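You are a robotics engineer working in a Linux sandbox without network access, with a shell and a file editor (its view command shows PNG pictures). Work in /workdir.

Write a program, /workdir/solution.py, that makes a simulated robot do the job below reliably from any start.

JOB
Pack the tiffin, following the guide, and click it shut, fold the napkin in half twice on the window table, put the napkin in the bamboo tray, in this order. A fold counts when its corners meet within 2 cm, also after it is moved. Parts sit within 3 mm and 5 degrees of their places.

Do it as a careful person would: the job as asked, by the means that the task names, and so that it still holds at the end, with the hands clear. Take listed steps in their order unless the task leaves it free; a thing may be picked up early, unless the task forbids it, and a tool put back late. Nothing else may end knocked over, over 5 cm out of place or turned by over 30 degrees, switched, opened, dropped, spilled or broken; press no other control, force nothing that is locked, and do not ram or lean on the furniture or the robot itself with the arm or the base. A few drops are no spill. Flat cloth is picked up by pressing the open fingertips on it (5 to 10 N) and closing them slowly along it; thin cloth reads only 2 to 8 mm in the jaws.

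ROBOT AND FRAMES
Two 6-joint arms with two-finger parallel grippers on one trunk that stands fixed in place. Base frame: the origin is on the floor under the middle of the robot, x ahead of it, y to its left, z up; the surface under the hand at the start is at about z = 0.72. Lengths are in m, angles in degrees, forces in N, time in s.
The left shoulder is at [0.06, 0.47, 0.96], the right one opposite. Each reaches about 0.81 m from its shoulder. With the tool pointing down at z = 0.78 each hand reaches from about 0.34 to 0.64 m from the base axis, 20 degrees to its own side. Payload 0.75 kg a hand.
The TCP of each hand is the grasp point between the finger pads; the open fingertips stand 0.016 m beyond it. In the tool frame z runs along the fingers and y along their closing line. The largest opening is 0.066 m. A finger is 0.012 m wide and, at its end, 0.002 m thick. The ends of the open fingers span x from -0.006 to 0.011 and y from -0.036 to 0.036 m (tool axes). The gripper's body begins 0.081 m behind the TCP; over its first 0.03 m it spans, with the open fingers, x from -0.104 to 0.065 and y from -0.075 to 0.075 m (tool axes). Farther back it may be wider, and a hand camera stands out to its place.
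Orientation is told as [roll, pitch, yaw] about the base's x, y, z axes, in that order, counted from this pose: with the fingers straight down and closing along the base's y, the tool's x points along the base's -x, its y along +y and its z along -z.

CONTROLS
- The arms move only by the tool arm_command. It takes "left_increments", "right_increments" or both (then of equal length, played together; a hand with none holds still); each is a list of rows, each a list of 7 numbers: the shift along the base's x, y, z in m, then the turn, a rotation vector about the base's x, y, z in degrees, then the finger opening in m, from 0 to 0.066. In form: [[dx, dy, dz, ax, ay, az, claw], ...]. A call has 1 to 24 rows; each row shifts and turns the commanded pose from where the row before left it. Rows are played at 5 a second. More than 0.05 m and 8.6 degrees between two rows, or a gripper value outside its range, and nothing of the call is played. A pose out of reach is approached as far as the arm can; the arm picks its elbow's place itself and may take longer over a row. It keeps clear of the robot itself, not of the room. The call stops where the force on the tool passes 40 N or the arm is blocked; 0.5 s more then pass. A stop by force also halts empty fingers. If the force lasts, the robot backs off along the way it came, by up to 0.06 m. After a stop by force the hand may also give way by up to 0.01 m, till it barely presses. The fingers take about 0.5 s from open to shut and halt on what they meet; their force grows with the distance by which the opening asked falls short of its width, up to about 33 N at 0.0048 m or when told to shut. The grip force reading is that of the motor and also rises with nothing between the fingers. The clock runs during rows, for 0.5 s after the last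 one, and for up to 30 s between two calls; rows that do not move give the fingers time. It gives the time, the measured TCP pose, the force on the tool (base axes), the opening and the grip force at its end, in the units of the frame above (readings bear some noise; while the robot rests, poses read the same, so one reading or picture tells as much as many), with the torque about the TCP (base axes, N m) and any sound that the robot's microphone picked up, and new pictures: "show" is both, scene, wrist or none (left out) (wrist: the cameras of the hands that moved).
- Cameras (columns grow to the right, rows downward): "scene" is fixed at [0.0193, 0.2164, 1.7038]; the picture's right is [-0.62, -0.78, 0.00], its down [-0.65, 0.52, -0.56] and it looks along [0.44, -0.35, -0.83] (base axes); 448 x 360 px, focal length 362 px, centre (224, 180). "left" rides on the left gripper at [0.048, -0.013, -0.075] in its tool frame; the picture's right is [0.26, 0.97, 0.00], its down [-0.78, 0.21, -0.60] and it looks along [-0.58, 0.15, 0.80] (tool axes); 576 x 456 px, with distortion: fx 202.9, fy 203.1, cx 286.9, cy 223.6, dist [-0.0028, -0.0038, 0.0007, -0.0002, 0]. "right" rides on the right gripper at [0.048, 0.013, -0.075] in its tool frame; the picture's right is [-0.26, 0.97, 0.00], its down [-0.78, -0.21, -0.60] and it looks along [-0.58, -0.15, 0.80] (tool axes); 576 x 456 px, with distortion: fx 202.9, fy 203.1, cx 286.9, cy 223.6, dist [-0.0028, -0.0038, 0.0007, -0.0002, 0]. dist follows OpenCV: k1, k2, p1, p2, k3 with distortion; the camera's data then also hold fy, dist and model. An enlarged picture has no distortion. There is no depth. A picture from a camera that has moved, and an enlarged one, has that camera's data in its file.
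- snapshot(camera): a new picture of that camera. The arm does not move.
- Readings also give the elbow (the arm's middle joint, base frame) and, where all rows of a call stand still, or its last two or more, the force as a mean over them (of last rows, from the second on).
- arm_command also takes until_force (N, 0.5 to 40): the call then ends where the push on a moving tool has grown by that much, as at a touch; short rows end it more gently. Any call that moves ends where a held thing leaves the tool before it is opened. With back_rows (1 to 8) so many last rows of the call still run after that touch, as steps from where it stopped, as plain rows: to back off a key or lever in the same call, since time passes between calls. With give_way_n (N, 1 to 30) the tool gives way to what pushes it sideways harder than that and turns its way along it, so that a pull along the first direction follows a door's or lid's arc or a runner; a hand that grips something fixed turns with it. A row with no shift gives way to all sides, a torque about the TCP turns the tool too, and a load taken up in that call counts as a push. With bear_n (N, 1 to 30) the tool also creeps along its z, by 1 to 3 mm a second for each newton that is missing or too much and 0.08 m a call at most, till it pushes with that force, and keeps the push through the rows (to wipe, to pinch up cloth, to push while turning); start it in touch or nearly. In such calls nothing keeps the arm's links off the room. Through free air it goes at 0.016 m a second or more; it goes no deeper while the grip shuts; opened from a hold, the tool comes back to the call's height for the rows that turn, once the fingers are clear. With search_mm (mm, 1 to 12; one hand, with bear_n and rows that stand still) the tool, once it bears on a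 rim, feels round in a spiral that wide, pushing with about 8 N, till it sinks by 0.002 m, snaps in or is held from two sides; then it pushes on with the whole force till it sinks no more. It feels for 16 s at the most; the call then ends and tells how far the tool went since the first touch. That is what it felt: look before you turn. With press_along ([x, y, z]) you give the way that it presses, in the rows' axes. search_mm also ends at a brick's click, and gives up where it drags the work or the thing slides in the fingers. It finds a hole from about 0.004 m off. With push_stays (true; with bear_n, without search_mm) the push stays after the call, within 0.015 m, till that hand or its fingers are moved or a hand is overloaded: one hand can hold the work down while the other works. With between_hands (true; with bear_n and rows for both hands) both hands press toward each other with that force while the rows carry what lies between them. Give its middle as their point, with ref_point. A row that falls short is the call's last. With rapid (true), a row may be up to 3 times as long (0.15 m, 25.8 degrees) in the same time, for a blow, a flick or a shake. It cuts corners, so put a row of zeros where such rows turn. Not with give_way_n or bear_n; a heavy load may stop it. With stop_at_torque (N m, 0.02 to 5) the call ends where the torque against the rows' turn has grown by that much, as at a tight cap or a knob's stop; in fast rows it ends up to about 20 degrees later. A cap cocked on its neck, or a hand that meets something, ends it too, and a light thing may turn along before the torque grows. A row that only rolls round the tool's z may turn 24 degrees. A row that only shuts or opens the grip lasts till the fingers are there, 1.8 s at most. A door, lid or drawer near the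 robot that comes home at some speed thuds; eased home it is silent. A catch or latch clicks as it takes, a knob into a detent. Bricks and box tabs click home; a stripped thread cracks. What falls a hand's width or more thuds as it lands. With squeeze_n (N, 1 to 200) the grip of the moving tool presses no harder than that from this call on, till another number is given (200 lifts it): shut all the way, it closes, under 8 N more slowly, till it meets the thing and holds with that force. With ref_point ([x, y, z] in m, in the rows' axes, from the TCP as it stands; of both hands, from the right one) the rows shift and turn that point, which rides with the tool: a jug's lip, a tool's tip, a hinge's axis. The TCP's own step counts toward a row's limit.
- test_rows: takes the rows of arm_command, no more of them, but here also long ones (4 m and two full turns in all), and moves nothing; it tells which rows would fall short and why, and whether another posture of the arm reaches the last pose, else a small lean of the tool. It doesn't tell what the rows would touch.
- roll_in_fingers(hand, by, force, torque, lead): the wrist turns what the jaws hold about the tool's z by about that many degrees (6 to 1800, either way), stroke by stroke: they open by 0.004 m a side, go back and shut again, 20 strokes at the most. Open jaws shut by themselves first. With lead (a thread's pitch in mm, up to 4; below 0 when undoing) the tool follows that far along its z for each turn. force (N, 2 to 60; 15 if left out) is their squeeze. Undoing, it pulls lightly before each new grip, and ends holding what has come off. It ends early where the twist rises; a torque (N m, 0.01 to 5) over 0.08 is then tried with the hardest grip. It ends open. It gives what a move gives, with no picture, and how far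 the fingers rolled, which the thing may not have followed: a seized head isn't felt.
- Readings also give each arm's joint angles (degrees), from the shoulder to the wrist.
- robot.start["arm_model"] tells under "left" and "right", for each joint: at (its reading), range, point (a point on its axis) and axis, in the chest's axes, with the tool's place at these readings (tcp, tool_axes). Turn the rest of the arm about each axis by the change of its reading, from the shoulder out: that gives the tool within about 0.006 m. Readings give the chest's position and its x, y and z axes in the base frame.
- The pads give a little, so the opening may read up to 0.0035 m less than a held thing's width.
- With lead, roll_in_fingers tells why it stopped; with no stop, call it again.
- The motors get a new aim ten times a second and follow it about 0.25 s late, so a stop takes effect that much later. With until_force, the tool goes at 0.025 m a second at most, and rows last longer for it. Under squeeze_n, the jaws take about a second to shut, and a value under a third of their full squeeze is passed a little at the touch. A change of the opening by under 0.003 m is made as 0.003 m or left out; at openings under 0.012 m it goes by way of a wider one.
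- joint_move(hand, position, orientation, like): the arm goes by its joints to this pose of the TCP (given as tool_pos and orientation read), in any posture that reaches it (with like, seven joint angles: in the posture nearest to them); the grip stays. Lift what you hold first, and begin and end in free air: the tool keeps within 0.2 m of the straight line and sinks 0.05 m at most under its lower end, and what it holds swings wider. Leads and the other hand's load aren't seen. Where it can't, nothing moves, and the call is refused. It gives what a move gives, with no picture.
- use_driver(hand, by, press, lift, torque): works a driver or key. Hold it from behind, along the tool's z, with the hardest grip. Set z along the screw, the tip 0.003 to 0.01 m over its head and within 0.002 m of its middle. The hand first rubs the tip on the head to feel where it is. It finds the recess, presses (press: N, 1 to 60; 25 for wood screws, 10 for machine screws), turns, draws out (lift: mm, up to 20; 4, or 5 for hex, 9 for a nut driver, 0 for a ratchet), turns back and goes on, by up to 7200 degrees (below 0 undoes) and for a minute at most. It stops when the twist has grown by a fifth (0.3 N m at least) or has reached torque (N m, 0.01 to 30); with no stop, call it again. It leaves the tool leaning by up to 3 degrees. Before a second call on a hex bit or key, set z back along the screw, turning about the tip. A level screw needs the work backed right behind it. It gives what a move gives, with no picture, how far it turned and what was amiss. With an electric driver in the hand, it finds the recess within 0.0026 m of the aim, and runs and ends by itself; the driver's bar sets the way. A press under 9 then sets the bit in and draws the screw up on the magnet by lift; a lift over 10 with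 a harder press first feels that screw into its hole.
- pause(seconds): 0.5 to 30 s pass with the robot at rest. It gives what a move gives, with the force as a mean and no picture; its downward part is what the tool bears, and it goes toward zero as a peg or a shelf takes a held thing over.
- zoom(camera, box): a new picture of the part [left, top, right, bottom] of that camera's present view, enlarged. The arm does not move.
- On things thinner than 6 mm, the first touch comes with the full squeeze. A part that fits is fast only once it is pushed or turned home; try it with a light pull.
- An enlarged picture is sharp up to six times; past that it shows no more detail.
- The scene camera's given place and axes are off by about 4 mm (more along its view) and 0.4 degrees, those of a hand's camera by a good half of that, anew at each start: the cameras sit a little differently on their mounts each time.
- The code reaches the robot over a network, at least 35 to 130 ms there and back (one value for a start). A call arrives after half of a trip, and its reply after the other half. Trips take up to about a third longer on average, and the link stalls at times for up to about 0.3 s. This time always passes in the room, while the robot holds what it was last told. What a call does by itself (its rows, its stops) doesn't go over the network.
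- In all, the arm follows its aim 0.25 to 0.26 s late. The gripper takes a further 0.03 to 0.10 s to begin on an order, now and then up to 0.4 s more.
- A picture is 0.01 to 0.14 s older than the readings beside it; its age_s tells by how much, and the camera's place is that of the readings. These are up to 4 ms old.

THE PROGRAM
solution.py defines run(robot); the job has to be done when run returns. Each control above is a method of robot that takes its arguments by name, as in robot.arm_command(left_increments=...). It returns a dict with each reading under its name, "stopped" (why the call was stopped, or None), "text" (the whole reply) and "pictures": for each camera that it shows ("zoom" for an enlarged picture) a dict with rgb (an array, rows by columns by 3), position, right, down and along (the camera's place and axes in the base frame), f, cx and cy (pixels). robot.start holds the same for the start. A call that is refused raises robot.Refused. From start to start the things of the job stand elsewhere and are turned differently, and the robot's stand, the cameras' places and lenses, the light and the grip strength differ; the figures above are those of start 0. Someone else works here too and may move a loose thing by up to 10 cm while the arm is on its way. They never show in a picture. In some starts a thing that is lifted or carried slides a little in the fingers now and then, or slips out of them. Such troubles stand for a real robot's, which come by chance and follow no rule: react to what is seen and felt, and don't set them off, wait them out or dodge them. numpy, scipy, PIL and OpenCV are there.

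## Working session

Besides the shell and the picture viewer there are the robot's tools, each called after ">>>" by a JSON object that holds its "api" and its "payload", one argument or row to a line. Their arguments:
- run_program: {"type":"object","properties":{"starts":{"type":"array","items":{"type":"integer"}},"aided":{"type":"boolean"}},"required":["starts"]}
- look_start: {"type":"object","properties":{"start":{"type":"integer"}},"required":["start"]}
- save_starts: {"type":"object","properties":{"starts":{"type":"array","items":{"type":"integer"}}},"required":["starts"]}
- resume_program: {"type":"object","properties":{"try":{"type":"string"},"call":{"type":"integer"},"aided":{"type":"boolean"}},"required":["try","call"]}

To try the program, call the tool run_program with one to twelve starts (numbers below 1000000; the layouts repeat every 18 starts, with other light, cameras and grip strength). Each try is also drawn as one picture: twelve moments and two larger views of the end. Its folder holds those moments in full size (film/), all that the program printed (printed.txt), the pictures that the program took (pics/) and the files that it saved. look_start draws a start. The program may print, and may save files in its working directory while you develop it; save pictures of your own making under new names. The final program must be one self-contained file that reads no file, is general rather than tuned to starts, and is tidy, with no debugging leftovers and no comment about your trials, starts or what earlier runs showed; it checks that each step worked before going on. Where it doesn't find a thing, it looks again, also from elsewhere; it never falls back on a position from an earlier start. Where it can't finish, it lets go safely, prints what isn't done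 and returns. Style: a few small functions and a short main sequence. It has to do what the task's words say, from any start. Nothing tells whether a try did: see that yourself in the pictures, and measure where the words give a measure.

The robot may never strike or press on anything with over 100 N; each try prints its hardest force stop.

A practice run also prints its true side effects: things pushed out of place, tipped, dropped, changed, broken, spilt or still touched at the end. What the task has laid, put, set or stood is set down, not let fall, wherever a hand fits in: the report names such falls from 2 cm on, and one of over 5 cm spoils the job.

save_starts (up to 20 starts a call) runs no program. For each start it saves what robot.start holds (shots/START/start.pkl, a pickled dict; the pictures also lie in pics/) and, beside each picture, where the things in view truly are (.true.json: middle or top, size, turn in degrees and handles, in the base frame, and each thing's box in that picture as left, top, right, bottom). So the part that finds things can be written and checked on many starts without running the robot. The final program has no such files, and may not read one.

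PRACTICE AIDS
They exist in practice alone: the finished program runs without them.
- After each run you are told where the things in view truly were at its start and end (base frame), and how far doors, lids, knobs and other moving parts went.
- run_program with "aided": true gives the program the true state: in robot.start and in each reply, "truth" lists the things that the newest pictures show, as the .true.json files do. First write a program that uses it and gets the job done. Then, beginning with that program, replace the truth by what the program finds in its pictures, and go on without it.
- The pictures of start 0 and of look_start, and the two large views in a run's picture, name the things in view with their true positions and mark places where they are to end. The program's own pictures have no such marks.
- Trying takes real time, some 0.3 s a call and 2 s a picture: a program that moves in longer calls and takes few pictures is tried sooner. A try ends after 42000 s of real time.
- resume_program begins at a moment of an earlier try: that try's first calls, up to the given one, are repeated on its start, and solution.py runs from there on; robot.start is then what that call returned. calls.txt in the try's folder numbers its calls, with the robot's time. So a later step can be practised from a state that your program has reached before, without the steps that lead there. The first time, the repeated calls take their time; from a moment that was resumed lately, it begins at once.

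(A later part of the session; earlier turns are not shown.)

View /tmp/m.png

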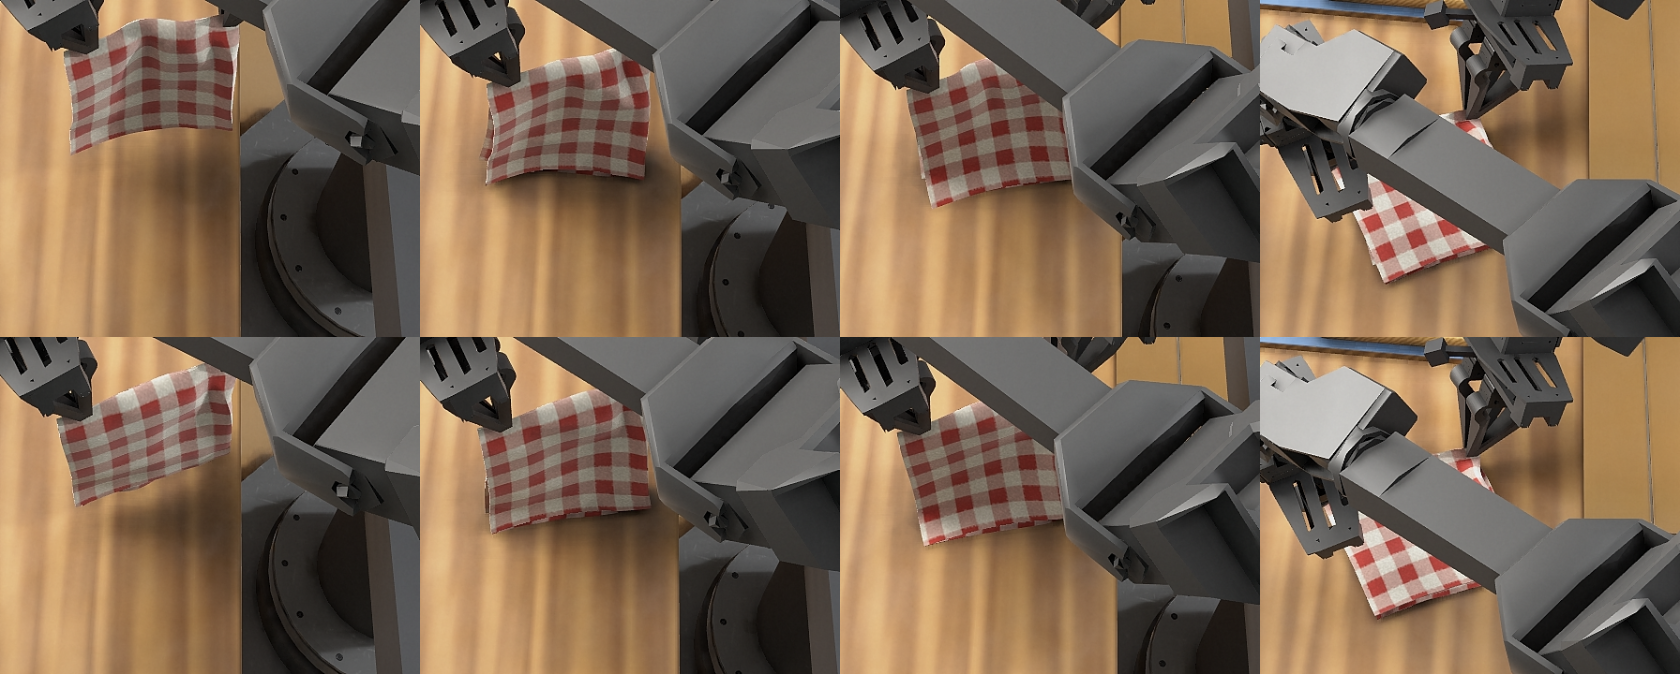

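```bash
cd /workdir
cp src/70_napkin.py old/70_napkin_D.py; python3 - <<'E'
s=open('/workdir/src/70_napkin.py').read()
a=s.index("FIRST_END, FIRST_WAY"); b=s.index("Box = namedtuple")
s=s[:a]+'''FIRST_END, FIRST_WAY = np.array([0.345, 0.01, TABLE_Z]), np.radians(-150)      # where each crease is laid, and from which way
SECOND_END, SECOND_WAY = np.array([0.41, 0.0, TABLE_Z]), np.radians(-65)
BRUSH = ((-0.185, 0.145, 1), (-0.18, 0.13, 1), (-0.1, 0.105, 1), (-0.06, 0.085, 1), (-0.02, 0.055, 0.8), (0, 0.014, 0.6))  # way, height, lean
KEEL = (0.046, 0.03, 0.018)
RIN, RAISED, LEAN1, LEAN2 = 0.05, False, 0.25, 0.35
'''+s[b:]
a=s.index("def pinch_layers("); b=s.index("def let_go(")
s=s[:a]+'''def pinch_raised(arm):
    """With the fingertips pressed on, push the layers up into a low ridge, ease off the table and take it by its faces."""
    stroke({arm: arm.opening - np.array([0.004, 0.008, 0.012, 0.016, 0.016])})
    DEBUG("see", "g")
    lift_off([arm], 0.004)
    arm.grip(0.0, 3)


def smooth_out(arms, opening):
    """Give up a pinch: press it on the table, and spread the ridge flat again."""
    stroke({arm: [arm.opening] * 4 + [*np.linspace(0.01, opening, 7)] for arm in arms})
    lift_off(arms, 0.016)


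def pinch_doubled(arm, pose, red, raised):
    """Pinch the middle line of the doubled napkin, again if need be, till the jaws hold both its layers."""
    opening = arm.opening
    for _ in range(4):
        press_astride({arm: pose}, red)
        DEBUG("see", "press")
        pinch_raised(arm) if raised else pinch_layer([arm], 0.006)
        DEBUG("see", arm.side)
        DEBUG("shut", [arm], [])
        if 0.00195 < arm.width < 0.006:
            return
        smooth_out([arm], opening)
        DEBUG("see", "back")


def carry(holds, ahead, places, step=0.02):
    """Take what the hands hold through places: each a point for its middle, a turn and a backward lean. Give the last poses.

    holds gives each hand's fingertips and orientation for the middle at the origin and no turn. The hands
    lean, also for their reach, about the held crease, which lies across the bearing `ahead`.
    """
    ways = {arm: [] for arm in holds}
    for point, spin, lean in places:
        for arm, (tip, rot) in holds.items():
            tip, toward = point + turn(spin * UP) @ tip, ahead + spin
            rot = leaning(-lean, toward) @ turn(spin * UP) @ rot
            ways[arm].append(arm.reaching(tip, rot, toward + np.pi * (heading(toward) @ (tip - arm.shoulder) < 0)))
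    sweep(ways, step)
    return {arm: way[-1] for arm, way in ways.items()}


def drape(poses, end, toward, lean, stretch):
    """Lift cloth that both hands pinch till it hangs, brush it along toward a bearing and lay it flat up to `end`."""
    start = at(np.mean([arm.tip for arm in poses], 0), TABLE_Z)
    holds = {arm: (at(arm.tip - start + stretch * unit(arm.tip - start), 0), rot) for arm, (_, rot) in poses.items()}
    spin = wrap(toward - bearing(next(iter(holds.values()))[0]) - np.pi / 2, np.pi)
    (begin, *_), *slope = [(end + way * heading(toward) + height * UP, spin, lean * share) for way, height, share in BRUSH]
    settle(carry(holds, toward - spin, [(start + 0.03 * UP, 0, 0)]), 0.003)
    DEBUG("lifted", holds)
    carry(holds, toward - spin, [(at(start + (begin - start) * k, begin[2]), spin * k, lean * k) for k in (0, 0.25, 0.5, 0.75, 1, 1, 1)])
    DEBUG("hang", toward)
    settle(carry(holds, toward - spin, slope, 0.012), 0.004)
    DEBUG("down", toward)
    let_go(poses, toward)
    DEBUG("left", toward)


'''+s[b:]
a=s.index("    half = at(left.tip - right.tip, 0) * 0.502"); b=s.index("def put_napkin(")
s=s[:a]+'''    drape(poses, FIRST_END, FIRST_WAY, LEAN1, 0.001)


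def second_fold(left, right, box, red):
    """Pinch the doubled napkin's middle line at its open edge and at its crease, and lay the hanging halves down together."""
    (inward, across), back = box.axes, box.angle + np.pi
    left.opening, right.opening, red = 0.046, 0.046 if RAISED else 0.04, red * across
    poses = hover({left: tip_pose(box.middle - 0.045 * inward, hand_pose(back, 0.27, box.angle)),
                   right: tip_pose(box.middle + RIN * inward, hand_pose(box.angle, 0.27, back))}, box, red)
    pinch_doubled(left, poses[left], red, True)
    pinch_doubled(right, poses[right], red, RAISED)
    drape(poses, SECOND_END, SECOND_WAY, LEAN2, 0.004)


'''+s[b:]
s=s.replace("way = [(at(arm.tip + 0.01 * heading(ahead), TABLE_Z + 0.02), 0)]","way = [(at(arm.tip + 0.01 * heading(ahead), TABLE_Z + 0.02), 0, 0)]").replace("wrap(inward - ahead))\n","wrap(inward - ahead), 0)\n")
open('/workdir/src/70_napkin.py','w').write(s)
s=open('/workdir/t_naph.py').read()
s=s.replace("v=d.look(R if a[0] in('right','press','keel') else L,a[0]); a[0] in('ruck','rise','press','pre','back') or add(v.rgb[90:290,170:420]); c=corners(d); y=unit(at(L.rot[:,1] if d.stage==2 else R.rot[:,1],0)); R_=L if d.stage==2 else R",
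 "R_=R if d.stage==3 or R.tip[2]<.745 else L; v=d.look(R_,a[0]); a[0] in('ruck','rise','press','pre','back','g') or add(v.rgb[90:290,170:420]); c=corners(d); y=unit(at(R_.rot[:,1],0))")
s=s.replace("if a[0] in('press','ruck','rise','left'): return","if a[0] in('press','ruck','rise'): return")
s=s.replace("survey(R,SECOND_END-.06*heading(SECOND_WAY),FIRST_WAY)","survey(R,SECOND_END-.06*heading(SECOND_WAY),SECOND_WAY-np.pi/2)")
open('/workdir/t_naph.py','w').write(s)
E
cat > t16.py <<'E'
VAR=eval(open('/workdir/var.txt').read())
def run(robot):
    k=int(open('/workdir/k.txt').read() or 0); DRY or open('/workdir/k.txt','w').write(str(k+1)); V=VAR[int(os.environ.get('K',k))%len(VAR)]; print(V,end=' '); globals().update(V)
    d=Dev(robot); L,R=d.L,d.R; hook(d)
    try:
        L.move(P(.3,.3,.95)); d.calib(); b=d.board.copy(); calibL(d); napkin_steps(d,V.get('steps',(1,2)))
    except Trouble as e:
        print("TROUBLE",e)
        if DRY: print(np.degrees(R.q),R.pos,np.degrees(L.q),L.pos); raise
    finally: d.save()
E
echo "[dict(RIN=.05),dict(RIN=.057),dict(RIN=.053,RAISED=True)]" > var.txt; echo 0 > k.txt
cat t_common.py t_naph.py t16.py > t.py; ./build.sh t.py; for k in 0 1; do K=$k V=1 DRY=1 python3 dry.py 1 2>&1 | tail -12| cut -c1-250; done
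```

```text
{'RIN': 0.05} calib 553 0.13
calibL 786 0.06
ph [0, 0] shut l [396,174,732] q[ 36  34 104  16  35 -66] z[-0.   -0.21 -0.98] r [395,-36,730] q[ 50  50  74  10  47 -47] z[-0.    0.21 -0.98]
hang l [452,194,866] q[ 38  19 100 -13  44 -14] z[ 0.31 -0.06 -0.95] r [558,11,866] q[ 43  55  42   7  51 -83] z[ 0.32  0.43 -0.84]
down l [292,102,735] q[ 61  31 111 -20  27  18] z[ 0.23 -0.11 -0.97] r [398,-82,735] q[ 46  43  89  15  38 -86] z[ 0.02  0.25 -0.97]
shut l [429,67,735] q[40 59 54 15 73 66] z[-0.24 -0.13 -0.96] r [352,14,811] q[  62   41   75  -11   51 -142] z[ 0.23  0.13 -0.96]
shut l [429,67,735] q[40 59 54 15 73 66] z[-0.24 -0.13 -0.96] r [349,10,733] q[  62   48   78  -13   41 -139] z[ 0.23  0.14 -0.96]
shut l [429,67,735] q[40 59 54 15 73 66] z[-0.24 -0.13 -0.96] r [349,10,733] q[  62   48   78  -13   41 -139] z[ 0.23  0.14 -0.96]
hang l [380,189,867] q[37 38 70  4 97 60] z[-0.39  0.21 -0.9 ] r [284,145,866] q[  70   50   49    2   57 -128] z[ 0.11  0.39 -0.91]
down l [458,22,735] q[40 64 45 20 68 52] z[-0.16 -0.29 -0.94] r [362,-23,735] q[  56   43   90    2   29 -143] z[ 0.17  0.27 -0.95]
dry ok 145.40000000000006 61
{'RIN': 0.057} calib 553 0.13
calibL 786 0.06
ph [0, 0] shut l [396,174,732] q[ 36  34 104  16  35 -66] z[-0.   -0.21 -0.98] r [395,-36,730] q[ 50  50  74  10  47 -47] z[-0.    0.21 -0.98]
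hang l [452,194,866] q[ 38  19 100 -13  44 -14] z[ 0.31 -0.06 -0.95] r [558,11,866] q[ 43  55  42   7  51 -83] z[ 0.32  0.43 -0.84]
down l [292,102,735] q[ 61  31 111 -20  27  18] z[ 0.23 -0.11 -0.97] r [398,-82,735] q[ 46  43  89  15  38 -86] z[ 0.02  0.25 -0.97]
shut l [429,67,735] q[40 59 54 15 73 66] z[-0.24 -0.13 -0.96] r [346,10,811] q[  63   40   77  -11   50 -141] z[ 0.23  0.13 -0.96]
shut l [429,67,735] q[40 59 54 15 73 66] z[-0.24 -0.13 -0.96] r [343,6,733] q[  63   47   80  -13   40 -138] z[ 0.23  0.14 -0.96]
shut l [429,67,735] q[40 59 54 15 73 66] z[-0.24 -0.13 -0.96] r [343,6,733] q[  63   47   80  -13   40 -138] z[ 0.23  0.14 -0.96]
hang l [383,191,867] q[37 38 70  4 97 60] z[-0.39  0.21 -0.9 ] r [281,144,866] q[  70   49   50    2   56 -128] z[ 0.11  0.39 -0.91]
down l [461,23,735] q[40 64 44 20 68 52] z[-0.16 -0.29 -0.94] r [359,-24,735] q[  56   42   91    2   28 -143] z[ 0.17  0.27 -0.95]
dry ok 145.40000000000006 61
```

```bash
cd /workdir; sed -i 's/FIRST_END, FIRST_WAY = np.array(\[0.345, 0.01/FIRST_END, FIRST_WAY = np.array([0.355, 0.01/' src/70_napkin.py; ./build.sh t.py; DRY=1 python3 dry.py 1 2>&1 | tail -1
```

```text
ph [0, 0] dry ok 145.40000000000006 61
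```

>>> {"api": "run_program", "payload": {
  "starts": [11,18,23,28,5,14],
  "aided": true
}}

```text
start 11: the program ran to its end; ended at 338 s after 257 calls; force stops 0; side effects: none; picture: runs/100_start11/film.png
truly, at the start (base frame, m): yellow rice tin middle [0.526, -0.451, 0.752], turned -93.0 degrees; roti roll middle [0.298, -0.412, 0.739], turned 3.0 degrees; roti roll middle [0.35, -0.441, 0.739], turned -3.0 degrees; roti roll middle [0.411, -0.468, 0.739], turned -149.0 degrees; laddoo sweet middle [0.513, -0.22, 0.747], turned 91.0 degrees; laddoo sweet middle [0.508, -0.284, 0.747], turned -31.0 degrees; laddoo sweet middle [0.577, -0.244, 0.747], turned -93.0 degrees; laddoo sweet middle [0.572, -0.319, 0.747], turned -93.0 degrees; red tiffin tin middle [0.323, -0.577, 0.752], turned -93.0 degrees; green tiffin tin middle [0.401, -0.708, 0.755], turned -93.0 degrees; tiffin lid middle [0.507, -0.601, 0.744], turned -93.0 degrees; napkin middle [0.433, 0.131, 0.72], its own corners [[0.308, 0.275, 0.721], [0.289, 0.016, 0.721], [0.551, -0.006, 0.721], [0.57, 0.253, 0.722]], 100% lying open; window table top [0.605, -0.45, 0.72], turned -90.0 degrees; tray top [0.373, -0.269, 0.733], turned -93.0 degrees; blue board middle [0.429, -0.471, 0.724], turned -93.0 degrees; bamboo tray middle [0.373, -0.269, 0.739], turned -93.0 degrees
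truly, at the end (base frame, m): yellow rice tin middle [0.526, -0.451, 0.752], turned -93.0 degrees; roti roll middle [0.298, -0.412, 0.739], turned 3.0 degrees; roti roll middle [0.35, -0.441, 0.739], turned -3.0 degrees; roti roll middle [0.411, -0.468, 0.739], turned -149.0 degrees; laddoo sweet middle [0.513, -0.22, 0.747], turned 91.0 degrees; laddoo sweet middle [0.508, -0.284, 0.747], turned -31.0 degrees; laddoo sweet middle [0.577, -0.244, 0.747], turned -93.0 degrees; laddoo sweet middle [0.572, -0.319, 0.747], turned -93.0 degrees; red tiffin tin middle [0.323, -0.577, 0.752], turned -93.0 degrees; green tiffin tin middle [0.401, -0.708, 0.755], turned -93.0 degrees; tiffin lid middle [0.507, -0.601, 0.744], turned -93.0 degrees; napkin middle [0.398, 0.032, 0.726], its own corners [[0.45, 0.129, 0.722], [0.388, 0.092, 0.72], [0.428, 0.081, 0.721], [0.441, 0.128, 0.723]], 29% lying open; window table top [0.605, -0.45, 0.72], turned -90.0 degrees; tray top [0.373, -0.269, 0.733], turned -93.0 degrees; bamboo tray middle [0.373, -0.269, 0.739], turned -93.0 degrees; blue board middle [0.429, -0.471, 0.724], turned -93.0 degrees
{'RIN': 0.05} calib 271 0.22
calibL 470 0.13
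box [439,129] [260,261] -5 ph [-3, -13] l-5r+3 l+2r-2 w 2.2 4.2 w 2.2 2.6 w 1.9 1.9 hang [[-1],[-10]] left [[2,6],[-7,3]] MAX1 7 t=137
box [398,32] [130,260] -147 l-1 g [11,0,9,10] left [9,-1,20,11] w 1.8 back [-4,4,9,-2] l+5 l-4 l-2 g [9,6,7,8] left [22,9,25,24] w 2.9 r+6 r+0 w 1.9 right [-4,-3,-4,-4] w 1.9 back [-2,-3,-3,-2] r-10 r-5 r-3 w 2.2 right [0,2,-2,0] w 2.2 w 2.9 2.2 hang [[-15,-13,8,20],[-13,-44,31,27],[5,-14,3,4]] left [[-25,2,10,13],[-10,-42,30,22]] MAX2 72 t=335

start 18: the program ran to its end; ended at 229 s after 150 calls; force stops 0; side effects: none; picture: runs/100_start18/film.png
truly, at the start (base frame, m): yellow rice tin middle [0.53, -0.465, 0.752], turned -90.0 degrees; roti roll middle [0.294, -0.465, 0.739], turned 0.0 degrees; roti roll middle [0.437, -0.562, 0.739], turned -176.0 degrees; roti roll middle [0.414, -0.465, 0.739], turned 0.0 degrees; laddoo sweet middle [0.501, -0.255, 0.747], turned -90.0 degrees; laddoo sweet middle [0.496, -0.31, 0.747], turned 172.0 degrees; laddoo sweet middle [0.563, -0.206, 0.747], turned -82.0 degrees; laddoo sweet middle [0.587, -0.339, 0.747], turned 156.0 degrees; red tiffin tin middle [0.335, -0.602, 0.752], turned -90.0 degrees; green tiffin tin middle [0.42, -0.728, 0.755], turned -90.0 degrees; tiffin lid middle [0.52, -0.615, 0.744], turned -90.0 degrees; napkin middle [0.421, 0.065, 0.72], its own corners [[0.334, 0.235, 0.721], [0.253, -0.012, 0.721], [0.502, -0.097, 0.721], [0.582, 0.15, 0.722]], 100% lying open; tray top [0.367, -0.292, 0.733], turned -90.0 degrees; bamboo tray middle [0.367, -0.292, 0.739], turned -90.0 degrees; blue board middle [0.435, -0.49, 0.724], turned -90.0 degrees
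truly, at the end (base frame, m): yellow rice tin middle [0.53, -0.465, 0.752], turned -90.0 degrees; roti roll middle [0.294, -0.465, 0.739], turned 0.0 degrees; roti roll middle [0.437, -0.562, 0.739], turned -176.0 degrees; roti roll middle [0.414, -0.465, 0.739], turned 0.0 degrees; laddoo sweet middle [0.501, -0.255, 0.747], turned -90.0 degrees; laddoo sweet middle [0.496, -0.31, 0.747], turned 172.0 degrees; laddoo sweet middle [0.563, -0.206, 0.747], turned -82.0 degrees; laddoo sweet middle [0.587, -0.339, 0.747], turned 156.0 degrees; red tiffin tin middle [0.335, -0.602, 0.752], turned -90.0 degrees; green tiffin tin middle [0.42, -0.728, 0.755], turned -90.0 degrees; tiffin lid middle [0.52, -0.615, 0.744], turned -90.0 degrees; napkin middle [0.376, 0.041, 0.726], its own corners [[0.366, 0.135, 0.725], [0.343, 0.047, 0.721], [0.415, 0.111, 0.721], [0.421, 0.128, 0.721]], 33% lying open; tray top [0.367, -0.292, 0.733], turned -90.0 degrees; bamboo tray middle [0.367, -0.292, 0.739], turned -90.0 degrees; blue board middle [0.435, -0.49, 0.724], turned -90.0 degrees
{'RIN': 0.05} calib 272 0.28
calibL 453 0.09
box [424,66] [255,258] -18 ph [0, -12] l-1r+0 w 2.3 2.0 w 2.0 2.0 hang [[-3],[-11]] left [[6,5],[-10,3]] MAX1 10 t=122
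box [394,34] [129,259] -147 l-3 l-1 g [11,6,9,11] left [6,4,20,12] w 2.0 r+4 r-1 w 3.6 right [-4,-2,-5,-1] w 3.6 w 2.0 2.6 hang [[3,-26,-4,28],[27,-62,-3,38],[13,-15,-15,16]] left [[-7,-35,36,6],[28,-64,-6,41]] MAX2 112 t=226

start 23: the program ran to its end; ended at 280 s after 211 calls; force stops 0; side effects: none; picture: runs/100_start23/film.png
truly, at the start (base frame, m): yellow rice tin middle [0.549, -0.444, 0.752], turned -105.0 degrees; roti roll middle [0.294, -0.465, 0.739], turned 0.0 degrees; roti roll middle [0.353, -0.445, 0.739], turned -95.0 degrees; roti roll middle [0.414, -0.465, 0.739], turned 0.0 degrees; laddoo sweet middle [0.514, -0.217, 0.747], turned 164.0 degrees; laddoo sweet middle [0.501, -0.33, 0.747], turned -90.0 degrees; laddoo sweet middle [0.569, -0.255, 0.747], turned -90.0 degrees; laddoo sweet middle [0.599, -0.312, 0.747], turned -76.0 degrees; red tiffin tin middle [0.335, -0.602, 0.752], turned -90.0 degrees; green tiffin tin middle [0.42, -0.728, 0.755], turned -90.0 degrees; tiffin lid middle [0.52, -0.615, 0.744], turned -90.0 degrees; napkin middle [0.371, 0.098, 0.72], its own corners [[0.254, 0.249, 0.721], [0.221, -0.009, 0.721], [0.481, -0.046, 0.721], [0.514, 0.212, 0.722]], 100% lying open; window table top [0.605, -0.45, 0.72], turned -90.0 degrees; tray top [0.367, -0.292, 0.733], turned -90.0 degrees; bamboo tray middle [0.367, -0.292, 0.739], turned -90.0 degrees; blue board middle [0.435, -0.49, 0.724], turned -90.0 degrees
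truly, at the end (base frame, m): yellow rice tin middle [0.549, -0.444, 0.752], turned -105.0 degrees; roti roll middle [0.294, -0.465, 0.739], turned 0.0 degrees; roti roll middle [0.353, -0.445, 0.739], turned -95.0 degrees; roti roll middle [0.414, -0.465, 0.739], turned 0.0 degrees; laddoo sweet middle [0.514, -0.217, 0.747], turned 164.0 degrees; laddoo sweet middle [0.501, -0.33, 0.747], turned -90.0 degrees; laddoo sweet middle [0.569, -0.255, 0.747], turned -90.0 degrees; laddoo sweet middle [0.599, -0.312, 0.747], turned -76.0 degrees; red tiffin tin middle [0.335, -0.602, 0.752], turned -90.0 degrees; green tiffin tin middle [0.42, -0.728, 0.755], turned -90.0 degrees; tiffin lid middle [0.52, -0.615, 0.744], turned -90.0 degrees; napkin middle [0.394, 0.038, 0.723], its own corners [[0.439, 0.12, 0.722], [0.399, 0.123, 0.721], [0.443, 0.106, 0.721], [0.436, 0.121, 0.724]], 29% lying open; window table top [0.605, -0.45, 0.72], turned -90.0 degrees; tray top [0.367, -0.292, 0.733], turned -90.0 degrees; bamboo tray middle [0.367, -0.292, 0.739], turned -90.0 degrees; blue board middle [0.435, -0.49, 0.724], turned -90.0 degrees
{'RIN': 0.057} calib 242 0.25
calibL 423 0.11
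box [378,104] [258,256] -7 ph [-2, -11] l-2r+1 w 2.4 2.8 w 2.0 1.6 hang [[-3],[-6]] left [[7,2],[-3,2]] MAX1 7 t=116
box [396,34] [130,258] -148 l-3 l-0 g [9,0,7,8] left [9,-3,20,11] w 1.6 back [-6,4,15,-4] l+3 l-4 l+8 l-0 g [11,4,5,10] left [29,5,23,28] w 2.8 r+6 r+2   !! t=250.4 ['stopped in row 3 (right hand): the held thing left the tool; the commanded pose is now the measured one']
w 26.4 w 2.0 right [-6,-2,-4,-5] w 2.0 w 2.8 2.0 hang [[-7,-3,4,7],[4,-26,11,11],[4,-20,7,10]] left [[-16,18,-2,0],[8,-25,10,8]] MAX2 47 t=277

start 28: the program ran to its end; ended at 212 s after 127 calls; force stops 0; side effects: none; picture: runs/100_start28/film.png
truly, at the start (base frame, m): yellow rice tin middle [0.535, -0.452, 0.752], turned -88.0 degrees; roti roll middle [0.299, -0.459, 0.739], turned 2.0 degrees; roti roll middle [0.359, -0.457, 0.739], turned 2.0 degrees; roti roll middle [0.406, -0.439, 0.739], turned 9.0 degrees; laddoo sweet middle [0.5, -0.243, 0.747], turned -88.0 degrees; laddoo sweet middle [0.512, -0.302, 0.747], turned 120.0 degrees; laddoo sweet middle [0.584, -0.214, 0.747], turned -130.0 degrees; laddoo sweet middle [0.574, -0.297, 0.747], turned 79.0 degrees; red tiffin tin middle [0.343, -0.595, 0.752], turned -88.0 degrees; green tiffin tin middle [0.432, -0.718, 0.755], turned -88.0 degrees; tiffin lid middle [0.529, -0.603, 0.744], turned -88.0 degrees; napkin middle [0.437, 0.136, 0.72], its own corners [[0.295, 0.264, 0.721], [0.307, 0.004, 0.721], [0.57, 0.013, 0.721], [0.558, 0.272, 0.722]], 100% lying open; tray top [0.367, -0.284, 0.733], turned -88.0 degrees; blue board middle [0.44, -0.48, 0.724], turned -88.0 degrees; bamboo tray middle [0.367, -0.284, 0.739], turned -88.0 degrees
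truly, at the end (base frame, m): yellow rice tin middle [0.535, -0.452, 0.752], turned -88.0 degrees; roti roll middle [0.299, -0.459, 0.739], turned 2.0 degrees; roti roll middle [0.359, -0.457, 0.739], turned 2.0 degrees; roti roll middle [0.406, -0.439, 0.739], turned 9.0 degrees; laddoo sweet middle [0.5, -0.243, 0.747], turned -88.0 degrees; laddoo sweet middle [0.512, -0.302, 0.747], turned 120.0 degrees; laddoo sweet middle [0.584, -0.214, 0.747], turned -130.0 degrees; laddoo sweet middle [0.574, -0.297, 0.747], turned 79.0 degrees; red tiffin tin middle [0.343, -0.595, 0.752], turned -88.0 degrees; green tiffin tin middle [0.432, -0.718, 0.755], turned -88.0 degrees; tiffin lid middle [0.529, -0.603, 0.744], turned -88.0 degrees; napkin middle [0.392, 0.046, 0.724], its own corners [[0.428, 0.133, 0.721], [0.415, 0.121, 0.721], [0.452, 0.105, 0.721], [0.42, 0.136, 0.723]], 28% lying open; tray top [0.367, -0.284, 0.733], turned -88.0 degrees; bamboo tray middle [0.367, -0.284, 0.739], turned -88.0 degrees; blue board middle [0.44, -0.48, 0.724], turned -88.0 degrees
{'RIN': 0.053, 'RAISED': True} calib 278 0.23
calibL 510 0.17
box [444,132] [260,259] 2 ph [-3, -13] l-1r+0 w 3.2 2.2 w 1.7 1.9 hang [[-1],[-7]] left [[6,0],[-5,-1]] MAX1 6 t=122
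box [399,34] [130,261] -148 l-2 g [9,9,10,9] left [11,10,22,11] w 2.1 r+2 g [-1,-2,-3,-1] right [-1,-4,-4,-1] w 2.7 w 2.1 2.7 hang [[-14,-3,6,11],[-1,-12,7,5],[2,-4,0,3]] left [[-27,3,9,15],[13,-14,3,-3]] MAX2 45 t=208

start 5: the program ran to its end; ended at 352 s after 255 calls; force stops 0; side effects: none; picture: runs/100_start5/film.png
truly, at the start (base frame, m): yellow rice tin middle [0.549, -0.444, 0.752], turned -105.0 degrees; roti roll middle [0.294, -0.465, 0.739], turned 0.0 degrees; roti roll middle [0.353, -0.445, 0.739], turned -95.0 degrees; roti roll middle [0.414, -0.465, 0.739], turned 0.0 degrees; laddoo sweet middle [0.514, -0.217, 0.747], turned 164.0 degrees; laddoo sweet middle [0.501, -0.33, 0.747], turned -90.0 degrees; laddoo sweet middle [0.569, -0.255, 0.747], turned -90.0 degrees; laddoo sweet middle [0.599, -0.312, 0.747], turned -76.0 degrees; red tiffin tin middle [0.335, -0.602, 0.752], turned -90.0 degrees; green tiffin tin middle [0.42, -0.728, 0.755], turned -90.0 degrees; tiffin lid middle [0.52, -0.615, 0.744], turned -90.0 degrees; napkin middle [0.371, 0.098, 0.72], its own corners [[0.254, 0.249, 0.721], [0.221, -0.009, 0.721], [0.481, -0.046, 0.721], [0.514, 0.212, 0.722]], 100% lying open; window table top [0.605, -0.45, 0.72], turned -90.0 degrees; tray top [0.367, -0.292, 0.733], turned -90.0 degrees; bamboo tray middle [0.367, -0.292, 0.739], turned -90.0 degrees; blue board middle [0.435, -0.49, 0.724], turned -90.0 degrees
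truly, at the end (base frame, m): yellow rice tin middle [0.549, -0.444, 0.752], turned -105.0 degrees; roti roll middle [0.294, -0.465, 0.739], turned 0.0 degrees; roti roll middle [0.353, -0.445, 0.739], turned -95.0 degrees; roti roll middle [0.414, -0.465, 0.739], turned 0.0 degrees; laddoo sweet middle [0.514, -0.217, 0.747], turned 164.0 degrees; laddoo sweet middle [0.501, -0.33, 0.747], turned -90.0 degrees; laddoo sweet middle [0.569, -0.255, 0.747], turned -90.0 degrees; laddoo sweet middle [0.599, -0.312, 0.747], turned -76.0 degrees; red tiffin tin middle [0.335, -0.602, 0.752], turned -90.0 degrees; green tiffin tin middle [0.42, -0.728, 0.755], turned -90.0 degrees; tiffin lid middle [0.52, -0.615, 0.744], turned -90.0 degrees; napkin middle [0.403, 0.058, 0.725], its own corners [[0.458, 0.134, 0.723], [0.447, 0.126, 0.721], [0.465, 0.116, 0.721], [0.455, 0.131, 0.725]], 27% lying open; window table top [0.605, -0.45, 0.72], turned -90.0 degrees; tray top [0.367, -0.292, 0.733], turned -90.0 degrees; bamboo tray middle [0.367, -0.292, 0.739], turned -90.0 degrees; blue board middle [0.435, -0.49, 0.724], turned -90.0 degrees
{'RIN': 0.053, 'RAISED': True} calib 246 0.23
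calibL 436 0.1
box [378,102] [258,256] -7 ph [-2, -12] l-3r-1 l+0 w 1.8 1.8 w 1.8 1.8 hang [[-5],[-11]] left [[5,4],[-6,4]] MAX1 7 t=131
box [399,36] [129,258] -148 l+1 g [11,8,8,11] left [14,20,29,18] w 2.7 r+6 r+2 g [-1,0,0,0] right [0,0,1,0] w 0.0 back [-4,5,6,-3] r-12 r+1 g [0,0,0,-1] right [-1,-4,-5,-1] w 1.8 back [1,-1,-1,1] r-8 r+1 g [-1,-1,-1,0] right [-1,-3,-4,-1] w 1.8 back [2,-2,-2,3] r-1 g [-1,-2,-3,-1] right [-3,-3,-3,-3] w 1.9 back [0,-1,-1,0] w 2.7 45.8 hang [[-9,-4,8,5],[1,0,1,-1],[4,-3,-4,3]] left [[-13,3,6,4],[3,-9,5,1]] MAX2 21 t=349

start 14: the program ran to its end; ended at 245 s after 155 calls; force stops 0; side effects: none; picture: runs/100_start14/film.png
truly, at the start (base frame, m): yellow rice tin middle [0.58, -0.415, 0.752], turned -90.0 degrees; roti roll middle [0.344, -0.415, 0.739], turned 0.0 degrees; roti roll middle [0.401, -0.389, 0.739], turned -39.0 degrees; roti roll middle [0.464, -0.415, 0.739], turned 0.0 degrees; laddoo sweet middle [0.551, -0.205, 0.747], turned -90.0 degrees; laddoo sweet middle [0.551, -0.28, 0.747], turned -90.0 degrees; laddoo sweet middle [0.622, -0.187, 0.747], turned -172.0 degrees; laddoo sweet middle [0.607, -0.252, 0.747], turned 122.0 degrees; red tiffin tin middle [0.385, -0.552, 0.752], turned -90.0 degrees; green tiffin tin middle [0.47, -0.678, 0.755], turned -90.0 degrees; tiffin lid middle [0.57, -0.565, 0.744], turned -90.0 degrees; napkin middle [0.516, 0.141, 0.72], its own corners [[0.357, 0.246, 0.721], [0.407, -0.009, 0.721], [0.666, 0.039, 0.721], [0.615, 0.294, 0.722]], 100% lying open; tray top [0.417, -0.242, 0.733], turned -90.0 degrees; blue board middle [0.485, -0.44, 0.724], turned -90.0 degrees; bamboo tray middle [0.417, -0.242, 0.739], turned -90.0 degrees
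truly, at the end (base frame, m): yellow rice tin middle [0.58, -0.415, 0.752], turned -90.0 degrees; roti roll middle [0.344, -0.415, 0.739], turned 0.0 degrees; roti roll middle [0.401, -0.389, 0.739], turned -39.0 degrees; roti roll middle [0.464, -0.415, 0.739], turned 0.0 degrees; laddoo sweet middle [0.551, -0.205, 0.747], turned -90.0 degrees; laddoo sweet middle [0.551, -0.28, 0.747], turned -90.0 degrees; laddoo sweet middle [0.622, -0.187, 0.747], turned -172.0 degrees; laddoo sweet middle [0.607, -0.252, 0.747], turned 122.0 degrees; red tiffin tin middle [0.385, -0.552, 0.752], turned -90.0 degrees; green tiffin tin middle [0.47, -0.678, 0.755], turned -90.0 degrees; tiffin lid middle [0.57, -0.565, 0.744], turned -90.0 degrees; napkin middle [0.369, 0.037, 0.728], its own corners [[0.301, 0.102, 0.721], [0.31, 0.058, 0.721], [0.431, 0.11, 0.721], [0.429, 0.129, 0.722]], 35% lying open; tray top [0.417, -0.242, 0.733], turned -90.0 degrees; bamboo tray middle [0.417, -0.242, 0.739], turned -90.0 degrees; blue board middle [0.485, -0.44, 0.724], turned -90.0 degrees
{'RIN': 0.057} calib 278 0.27
calibL 512 0.19
box [516,140] [262,255] 11 ph [-2, 10] rest [-87,-59] rest [-15,-6] rest [1,2] rest [1,2] box [419,87] [257,258] 9 l-1r-1 w 2.0 2.8 w 2.0 1.6 hang [[-4],[5]] left [[1,-10],[14,-9]] MAX1 17 t=149
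box [396,36] [132,266] -147 l-1 g [8,9,10,10] left [7,10,18,16] w 2.0 r+3 r+2 w 2.4 right [-1,-2,-3,-2] w 2.4 w 2.0 2.0 hang [[19,-23,-17,21],[49,-65,-50,66],[16,-16,-16,16]] left [[-17,-13,30,1],[62,-70,-60,68]] MAX2 139 t=242
```

```bash
cd /workdir
cat runs/080*/printed.txt | cut -c1-500; for r in 073 074 075 076 077 078; do echo $r; cat runs/${r}*/printed.txt | cut -c1-600; done
```

```text
(4, 1) [1] p [0,-7] R [-3,5,8,3] [15,5,8,16] back [-2,7,11,5] [26,12,14,27] edge [12] at [10,7] 
press [-2,5,9,6] [26,14,18,26] hump [0,10,15,19] [26,10,12,14] clamp [-1,11,24,32] [25,9,2,4] w 0.0022 0.0044 up [-6,12,39,38] [41,9,-6,1] 
way -59 hang [[13,52,14]] down [[37,19,2],[18,130,-8]] MAX 158 [5, 0]
way 121 hang [[18,48,18]] down [[-26,61,-2],[-28,-155,-11]] MAX 186 [0, 0]left [[-29,60,-4],[-28,-156,-11]] MAX 187 
073
(4, 0.052, 0.022, 0.005) pressed [1,-4] pressed [5] pressed [2] reg [-3,-2] moved [2,-6] span [4,17,19,4] hump [27,32,33,27] clamp [22,49,50,19] w 0.0026 0.0026 up [34,59,60,32] 
way -59 hang [[14,3,0]] down [[33,1,1],[26,4,5]] MAX 46 [11, 0]
way 121 hang [[19,1,-1]] down [[-38,-1,-3],[-34,-4,-7]] MAX 58 [0, 0]
way -59 hang [[11,6,-2]] down [[33,2,1],[31,3,7]] MAX 52 [11, 0]left [[34,2,0],[29,4,6]] MAX 51 
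074
(4, 0.052, 0.022, 0) pressed [3,-4] pressed [1,5] pressed [7] pressed [-2] reg [-3,-1] moved [4,-5] span [-4,19,20,-6] hump [16,31,31,16] clamp [26,40,41,26] w 0.0037 0.0048 up [32,52,54,31] 
way -59 hang [[14,3,1]] down [[29,1,5],[24,3,9]] MAX 47 [13, 0]
way 121 hang [[14,2,1]] down [[12,2,-3],[-35,-2,-5]] MAX 41 [0, 0]
way -59 hang [[14,3,-2]] down [[31,0,2],[28,2,6]] MAX 48 [13, 0]left [[32,0,2],[27,3,5]] MAX 47 
075
(4, 0.05, 0.022, 0) p1 r[2,5,3,0] l[-1,3,-2,3] g1 r[4,5,4,12] l[-1,3,-2,18] 
up r[9,12,9,14] l[-11,12,-7,22] aim r[0,10,1,14] l[-4,8,0,21] p r[-2,4,0,12] l[1,3,5,15] 
up l[-5,15,1,15] aim l[-6,8,-1,15] p l[-3,4,2,11] 
span [-5,12,14,-6] hump [20,28,30,19] clamp [26,26,28,25] w 0.0048 0.0081 up [35,37,38,32] 
way -59 hang [[0,2,2]] down [[13,4,7],[12,6,7]] MAX 29 len [96,90,79,99] [20, 0]
way 121 hang [[2,1,3]]   !! t=199.3 ["right hand out of reach, approached as far as the arm can: row 16 (row 16: the arm would meet the robot's body"]
  !! t=200.2 ["right hand out of reach, approached as far as the arm can: row 1 (row 1: the arm would meet the robot's body; "]
  !! t=200.9 ["right hand out of reach, approached as far as the arm can: row 1 (row 1: the arm would meet the robot's body; "]
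  !! t=201.7 ["right hand out of reach, approached as far as the arm can: row 1 (row 1: the arm would meet the robot's body; "]
  !! t=202.5 ["right hand out of reach, approached as far as the arm can: row 1 (row 1: the arm would meet the robot's body; "]
  !! t=203.3 ["right hand out of reach, approached as far as the arm can: row 1 (row 1: the arm would meet the robot's body; "]
  !! t=204.0 ["right hand out of reach, approached as far as the arm can: row 1 (row 1: the arm would meet the robot's body; "]
  !! t=204.8 ["right hand out of reach, approached as far as the arm can: row 1 (row 1: the arm would meet the robot's body; "]
  !! t=205.5 ["right hand out of reach, approached as far as the arm can: row 1 (row 1: the arm would meet the robot's body; "]
  !! t=206.3 ["right hand out of reach, approached as far as the arm can: row 1 (row 1: the arm would meet the robot's body; "]
  !! t=207.0 ["right hand out of reach, approached as far as the arm can: row 1 (row 1: the arm would meet the robot's body; "]
  !! t=207.8 ["right hand out of reach, approached as far as the arm can: row 1 (row 1: the arm would meet the robot's body; "]
  !! t=208.5 ["right hand out of reach, approached as far as the arm can: row 1 (row 1: the arm would meet the robot's body; "]
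down [[1,2,0],[-30,-3,-8]] MAX 38 len [98,98,96,97] [1, 0]
way -59   !! t=209.3 ["right hand out of reach, approached as far as the arm can: row 1 (row 1: the arm would meet the robot's body; "]
hang [[6,2,-1]] down [[15,2,6],[20,5,11]] MAX 38 len [95,86,78,98] [20, 0]
way 121 hang [[7,2,0]]   !! t=226.2 ["right hand out of reach, approached as far as the arm can: row 21 (row 21: the arm would meet the robot's body"]
  !! t=227.0 ["right hand out of reach, approached as far as the arm can: row 1 (row 1: the arm would meet the robot's body; "]
  !! t=227.7 ["right hand out of reach, approached as far as the arm can: row 1 (row 1: the arm would meet the robot's body; "]
  !! t=228.5 ["right hand out of reach, approached as far as the arm can: row 1 (row 1: the arm would meet the robot's body; "]
  !! t=229.2 ["right hand out of reach, approached as far as the arm can: row 1 (row 1: the arm would meet the robot's body; "]
  !! t=230.0 ["right hand out of reach, approached as far as the arm can: row 1 (row 1: the arm would meet the robot's body; "]
  !! t=230.8 ["right hand out of reach, approached as far as the arm can: row 1 (row 1: the arm would meet the robot's body; "]
  !! t=231.6 ["right hand out of reach, approached as far as the arm can: row 1 (row 1: the arm would meet the robot's body; "]
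  !! t=232.4 ["right hand out of reach, approached as far as the arm can: row 1 (row 1: the arm would meet the robot's body; "]
  !! t=233.1 ["right hand out of reach, approached as far as the arm can: row 1 (row 1: the arm would meet the robot's body; "]
  !! t=233.9 ["right hand out of reach, approached as far as the arm can: row 1 (row 1: the arm would meet the robot's body; "]
  !! t=234.6 ["right hand out of reach, approached as far as the arm can: row 1 (row 1: the arm would meet the robot's body; "]
down [[2,4,-3],[-34,-2,-8]] MAX 43 len [102,96,95,94] [0, 0]  !! t=237.0 ["right hand out of reach, approached as far as the arm can: row 1 (row 1: the arm would meet the robot's body; "]
  !! t=237.8 ["right hand out of reach, approached as far as the arm can: row 1 (row 1: the arm would meet the robot's body; "]
  !! t=238.6 ["right hand out of reach, approached as far as the arm can: row 1 (row 1: the arm would meet the robot's body; "]
  !! t=239.3 ["right hand out of reach, approached as far as the arm can: row 1 (row 1: the arm would meet the robot's body; "]
  !! t=240.1 ["right hand out of reach, approached as far as the arm can: row 1 (row 1: the arm would meet the robot's body; "]
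  !! t=240.9 ["right hand out of reach, approached as far as the arm can: row 1 (row 1: the arm would meet the robot's body; "]
  !! t=241.6 ["right hand out of reach, approached as far as the arm can: row 1 (row 1: the arm would meet the robot's body; "]
  !! t=242.4 ["right hand out of reach, approached as far as the arm can: row 1 (row 1: the arm would meet the robot's body; "]
  !! t=243.1 ["right hand out of reach, approached as far as the arm can: row 1 (row 1: the arm would meet the robot's body; "]
  !! t=243.9 ["right hand out of reach, approached as far as the arm can: row 1 (row 1: the arm would meet the robot's body; "]
left [[2,4,-3],[-34,-2,-8]] MAX 43 len [129,123,123,122] 
076
(4, 0.05, 0.022, 0.005, 0) p1 [1,3,2,2] up [3,12,-1,14] p [3,3,-1,11] 
span [4,-3,-3,4] hump [16,10,7,15] drift [2,4] clamp [14,10,10,18] w 0.0026 
lean 0 hang [[-21,6,10],[6,3,-5]] down [[18,6,2],[-23,5,12]] MAX 38 len [105] 0
lean 0.35 hang [[-20,7,16],[8,3,-4]] down [[15,6,3],[-22,6,17]] MAX 42 len [105] -20
lean 0.35 hang [[-20,7,20],[6,3,-4]] down [[13,6,1],[-22,7,19]] MAX 43 len [104] -20
lean 0.6 hang [[-19,8,22],[7,5,-3]] down [[13,5,2],[-21,8,21]] MAX 45 len [106] -34left [[14,4,2],[-22,7,21]] MAX 46 len [176] 
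077
(4, 0.05, 0.03, 0.005, 0.008) p1 [-1,3,-2,2] up [1,12,-2,17] p [0,3,-1,17] 
span [9,9,9,9] hump [31,25,26,31] drift [-1,7] clamp [27,35,31,29] w 0.0022 
lean 0 hang [[1,7,2],[17,8,-9]] down [[24,7,-4],[-6,11,2]] MAX 31 len [98] 0
lean 0.35 hang [[-3,7,7],[16,5,-8]] down [[21,7,-4],[-10,9,5]] MAX 29 len [100] -20
lean 0.35 hang [[2,9,6],[13,4,-7]] down [[21,7,-4],[-5,9,6]] MAX 28 len [100] -20
lean 0.6 hang [[2,8,7],[16,6,-8]] down [[22,8,-4],[-2,12,6]] MAX 32 len [102] -34left [[23,8,-3],[-1,12,5]] MAX 33 len [174] 
078
(4, 0.048, 0.024, 0.005) pressed [1,-5] pressed [1] hump [11,12,12,13] rise [[1,3],[-1,4]] clamp [7,22,23,11] w 0.0022 0.0078 [[6,41],[5,39]] up [10,35,35,19] 
way -59 hang [[16,30,-1]] down [[57,22,11],[12,28,-1]] MAX 89 [2, 0]
way 121 hang [[21,20,1]]   !! t=189.0 ["right hand out of reach, approached as far as the arm can: row 1 (row 1: the arm would meet the robot's body; "]
down [[2,17,10],[-13,-36,-4]] MAX 52 [0, 0]
way -59 Traceback (most recent call last):
  File "<frozen runpy>", line 203, in _run_module_as_main
  File "<frozen runpy>", line 88, in _run_code
  File "solution.py", line 1536, in run
    carry(H,ahead,[(cur+(begin-cur)*k+path[0][1]*UP,0) for k in (0,.5,1,1,1,1)]); meas('hang',way,[2]); ims and ims.pop()
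    ~~~~~^^^^^^^^^^^^^^^^^^^^^^^^^^^^^^^^^^^^^^^^^^^^^^^^^^^^^^^^^^^^^^^^^^^^^^^
  File "solution.py", line 1313, in carry
    sweep(ways, step)
    ~~~~~^^^^^^^^^^^^
  File "solution.py", line 264, in sweep
    return follow(poses)
  File "solution.py", line 251, in follow
    return follow({arm: way[reply["short"]:] for arm, way in poses.items()}, **options)
  File "solution.py", line 251, in follow
    return follow({arm: way[reply["short"]:] for arm, way in poses.items()}, **options)
  File "solution.py", line 251, in follow
    return follow({arm: way[reply["short"]:] for arm, way in poses.items()}, **options)
  [Previous line repeated 1 more time]
  File "solution.py", line 249, in follow
    raise Mishap(reply["stopped"])
<run_path>.Mishap: stopped in row 2 (left hand): the force on the tool passed its limit at 40 N (the readings are from after the stop); the commanded pose is now the measured one
```

View /workdir/runs/100_start5/m.png

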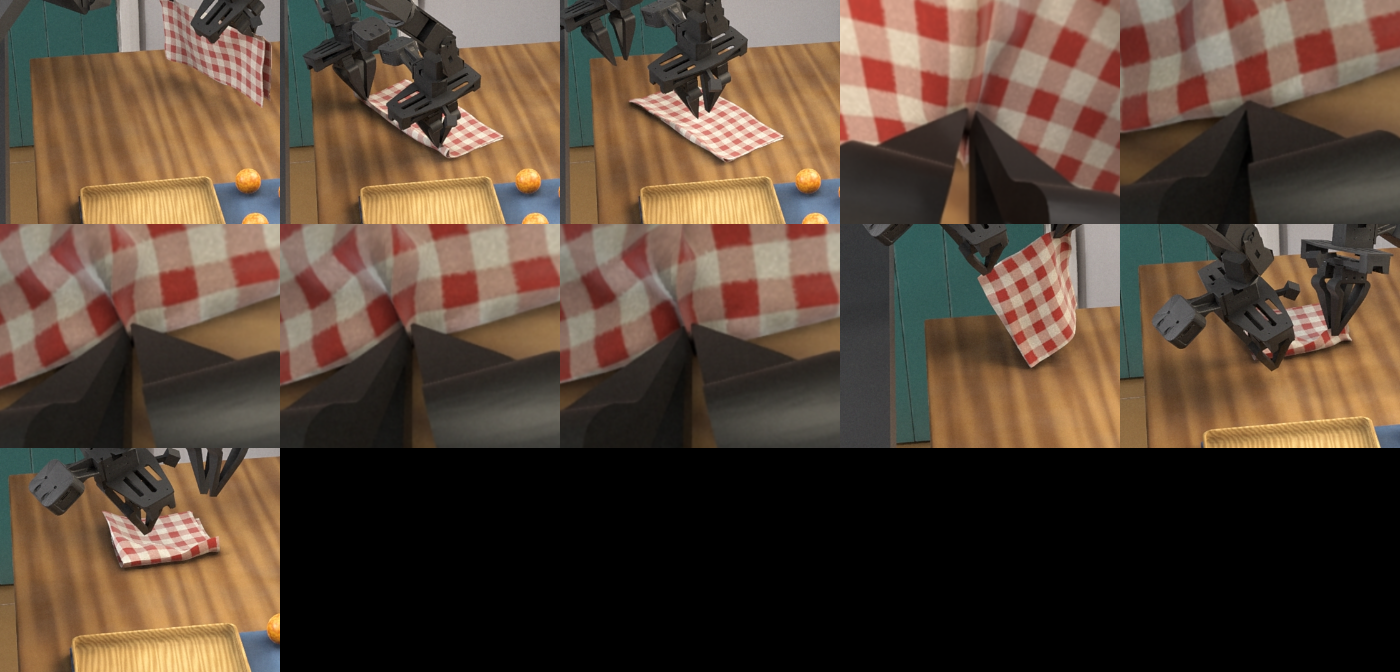

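```bash
cd /workdir; cat > an1.py <<'E'
import runpy,pickle,numpy as np,sys,glob
G=runpy.run_path('lib.py'); globals().update({k:v for k,v in G.items() if k[:2]!='__'}); D=np.radians
m=lambda v:str((np.array(v)*1e3).round(0).astype(int).tolist()).replace(' ','')
for f in sys.argv[1:]:
    st=pickle.load(open(f'runs/{f}/state.pkl','rb'))
    class Rb: start=dict(pickle.load(open('shots/1/start.pkl','rb')),arm_model=st['model'])
    L=Arm(Rb,'left'); L.offsets,L.mount=st['L']; tb=[o for o in st['T'] if o['name']=='blue board'][0]
    mine=lambda p:on_board(st['board'],(p-at(tb['centre'],0))@turn(D(tb['yaw']+90)*UP))
    print(f,end=' '); c0=None
    for e in st['log']:
        n=[o for o in e['truth'] or [] if o['name']=='napkin']
        if e['side']!='left' or e['tag'] not in('press','g','left','shutL','ruck','rise') or not n: continue
        L.q=e['q']; c=np.array(n[0]['own_corners']); 
        if gap(c[0],c[1])<.15 or gap(c[0],c[3])>.1: continue
        c=np.array([at(mine(p),p[2]) for p in c])
        if e['tag']=='press':
            u=unit(at(c[2]-c[3],0)); w=np.cross(UP,u); c0=c; t0=L.tip; v=View(e['pic'],L)
            print('\n  press: tip-outer',m([(t0-(c[2]+c[3])/2)@u]),'tip-inner',m([(t0-(c[0]+c[1])/2)@u]),'depth',m([((c[2]+c[3])/2-t0)@w,((c[0]+c[1])/2-t0)@w]),'z',m([t0[2]-.72]),'tilt %.1f'%np.degrees(L.rot[2,1]*np.sign(L.rot[:,1]@u)),'stripe',m([stripes(v,t0,u,.042),stripes(v,t0,-u,.042)]),end=' | ')
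        elif c0 is not None: print(e['tag'],m((c-c0)@u*[1,-1,-1,1]),'mv',m([(L.tip-t0)@u,(L.tip-t0)@w,(L.tip-t0)[2]]),'w%.1f'%(e['width']*1e3),end=' ')
    print()
E
python3 an1.py 093_start19 094_start19 092_start19 095_start19 100_start11 100_start18 100_start23 100_start28 100_start5 100_start14 2>&1 | cut -c1-260
```

```text
093_start19 
094_start19 
092_start19 
095_start19 
100_start11 
  press: tip-outer [-7] tip-inner [-11] depth [16,17] z [5] tilt 0.6 stripe [-1,-13] | g [11,0,9,10] mv [0,-1,0] w29.1 left [9,-1,20,11] mv [-2,-1,3] w1.8 
  press: tip-outer [-8] tip-inner [-14] depth [20,18] z [6] tilt 0.6 stripe [-2,-12] | g [9,6,7,8] mv [0,-1,0] w30.4 left [23,9,25,25] mv [1,-1,7] w2.9 
100_start18 
  press: tip-outer [-4] tip-inner [-7] depth [15,16] z [3] tilt 0.2 stripe [-1,-13] | g [11,6,9,11] mv [0,0,0] w29.0 left [6,4,19,12] mv [-2,-1,3] w2.0 
100_start23 
  press: tip-outer [-4] tip-inner [-6] depth [14,12] z [2] tilt 0.5 stripe [-1,-14] | g [9,0,8,8] mv [-1,0,0] w28.0 left [9,-3,20,11] mv [-2,1,4] w1.6 
  press: tip-outer [-1] tip-inner [-9] depth [23,15] z [2] tilt 0.4 stripe [-1,-13] | g [11,4,4,10] mv [1,0,0] w29.2 left [29,5,23,29] mv [1,0,6] w2.8 
100_start28 
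  press: tip-outer [-11] tip-inner [-11] depth [18,17] z [3] tilt 0.6 stripe [-2,-12] | g [9,9,9,9] mv [0,0,0] w29.2 left [12,10,21,12] mv [-1,0,5] w2.1 
100_start5 
  press: tip-outer [-2] tip-inner [-6] depth [14,15] z [3] tilt 0.4 stripe [0,13] | g [11,8,8,11] mv [0,0,0] w29.1 left [14,21,29,18] mv [0,0,4] w2.7 
100_start14 
  press: tip-outer [-3] tip-inner [7] depth [16,8] z [3] tilt 0.3 stripe [-1,-13] | g [8,10,10,10] mv [0,0,0] w28.8 left [7,10,18,16] mv [0,0,4] w2.0 
```

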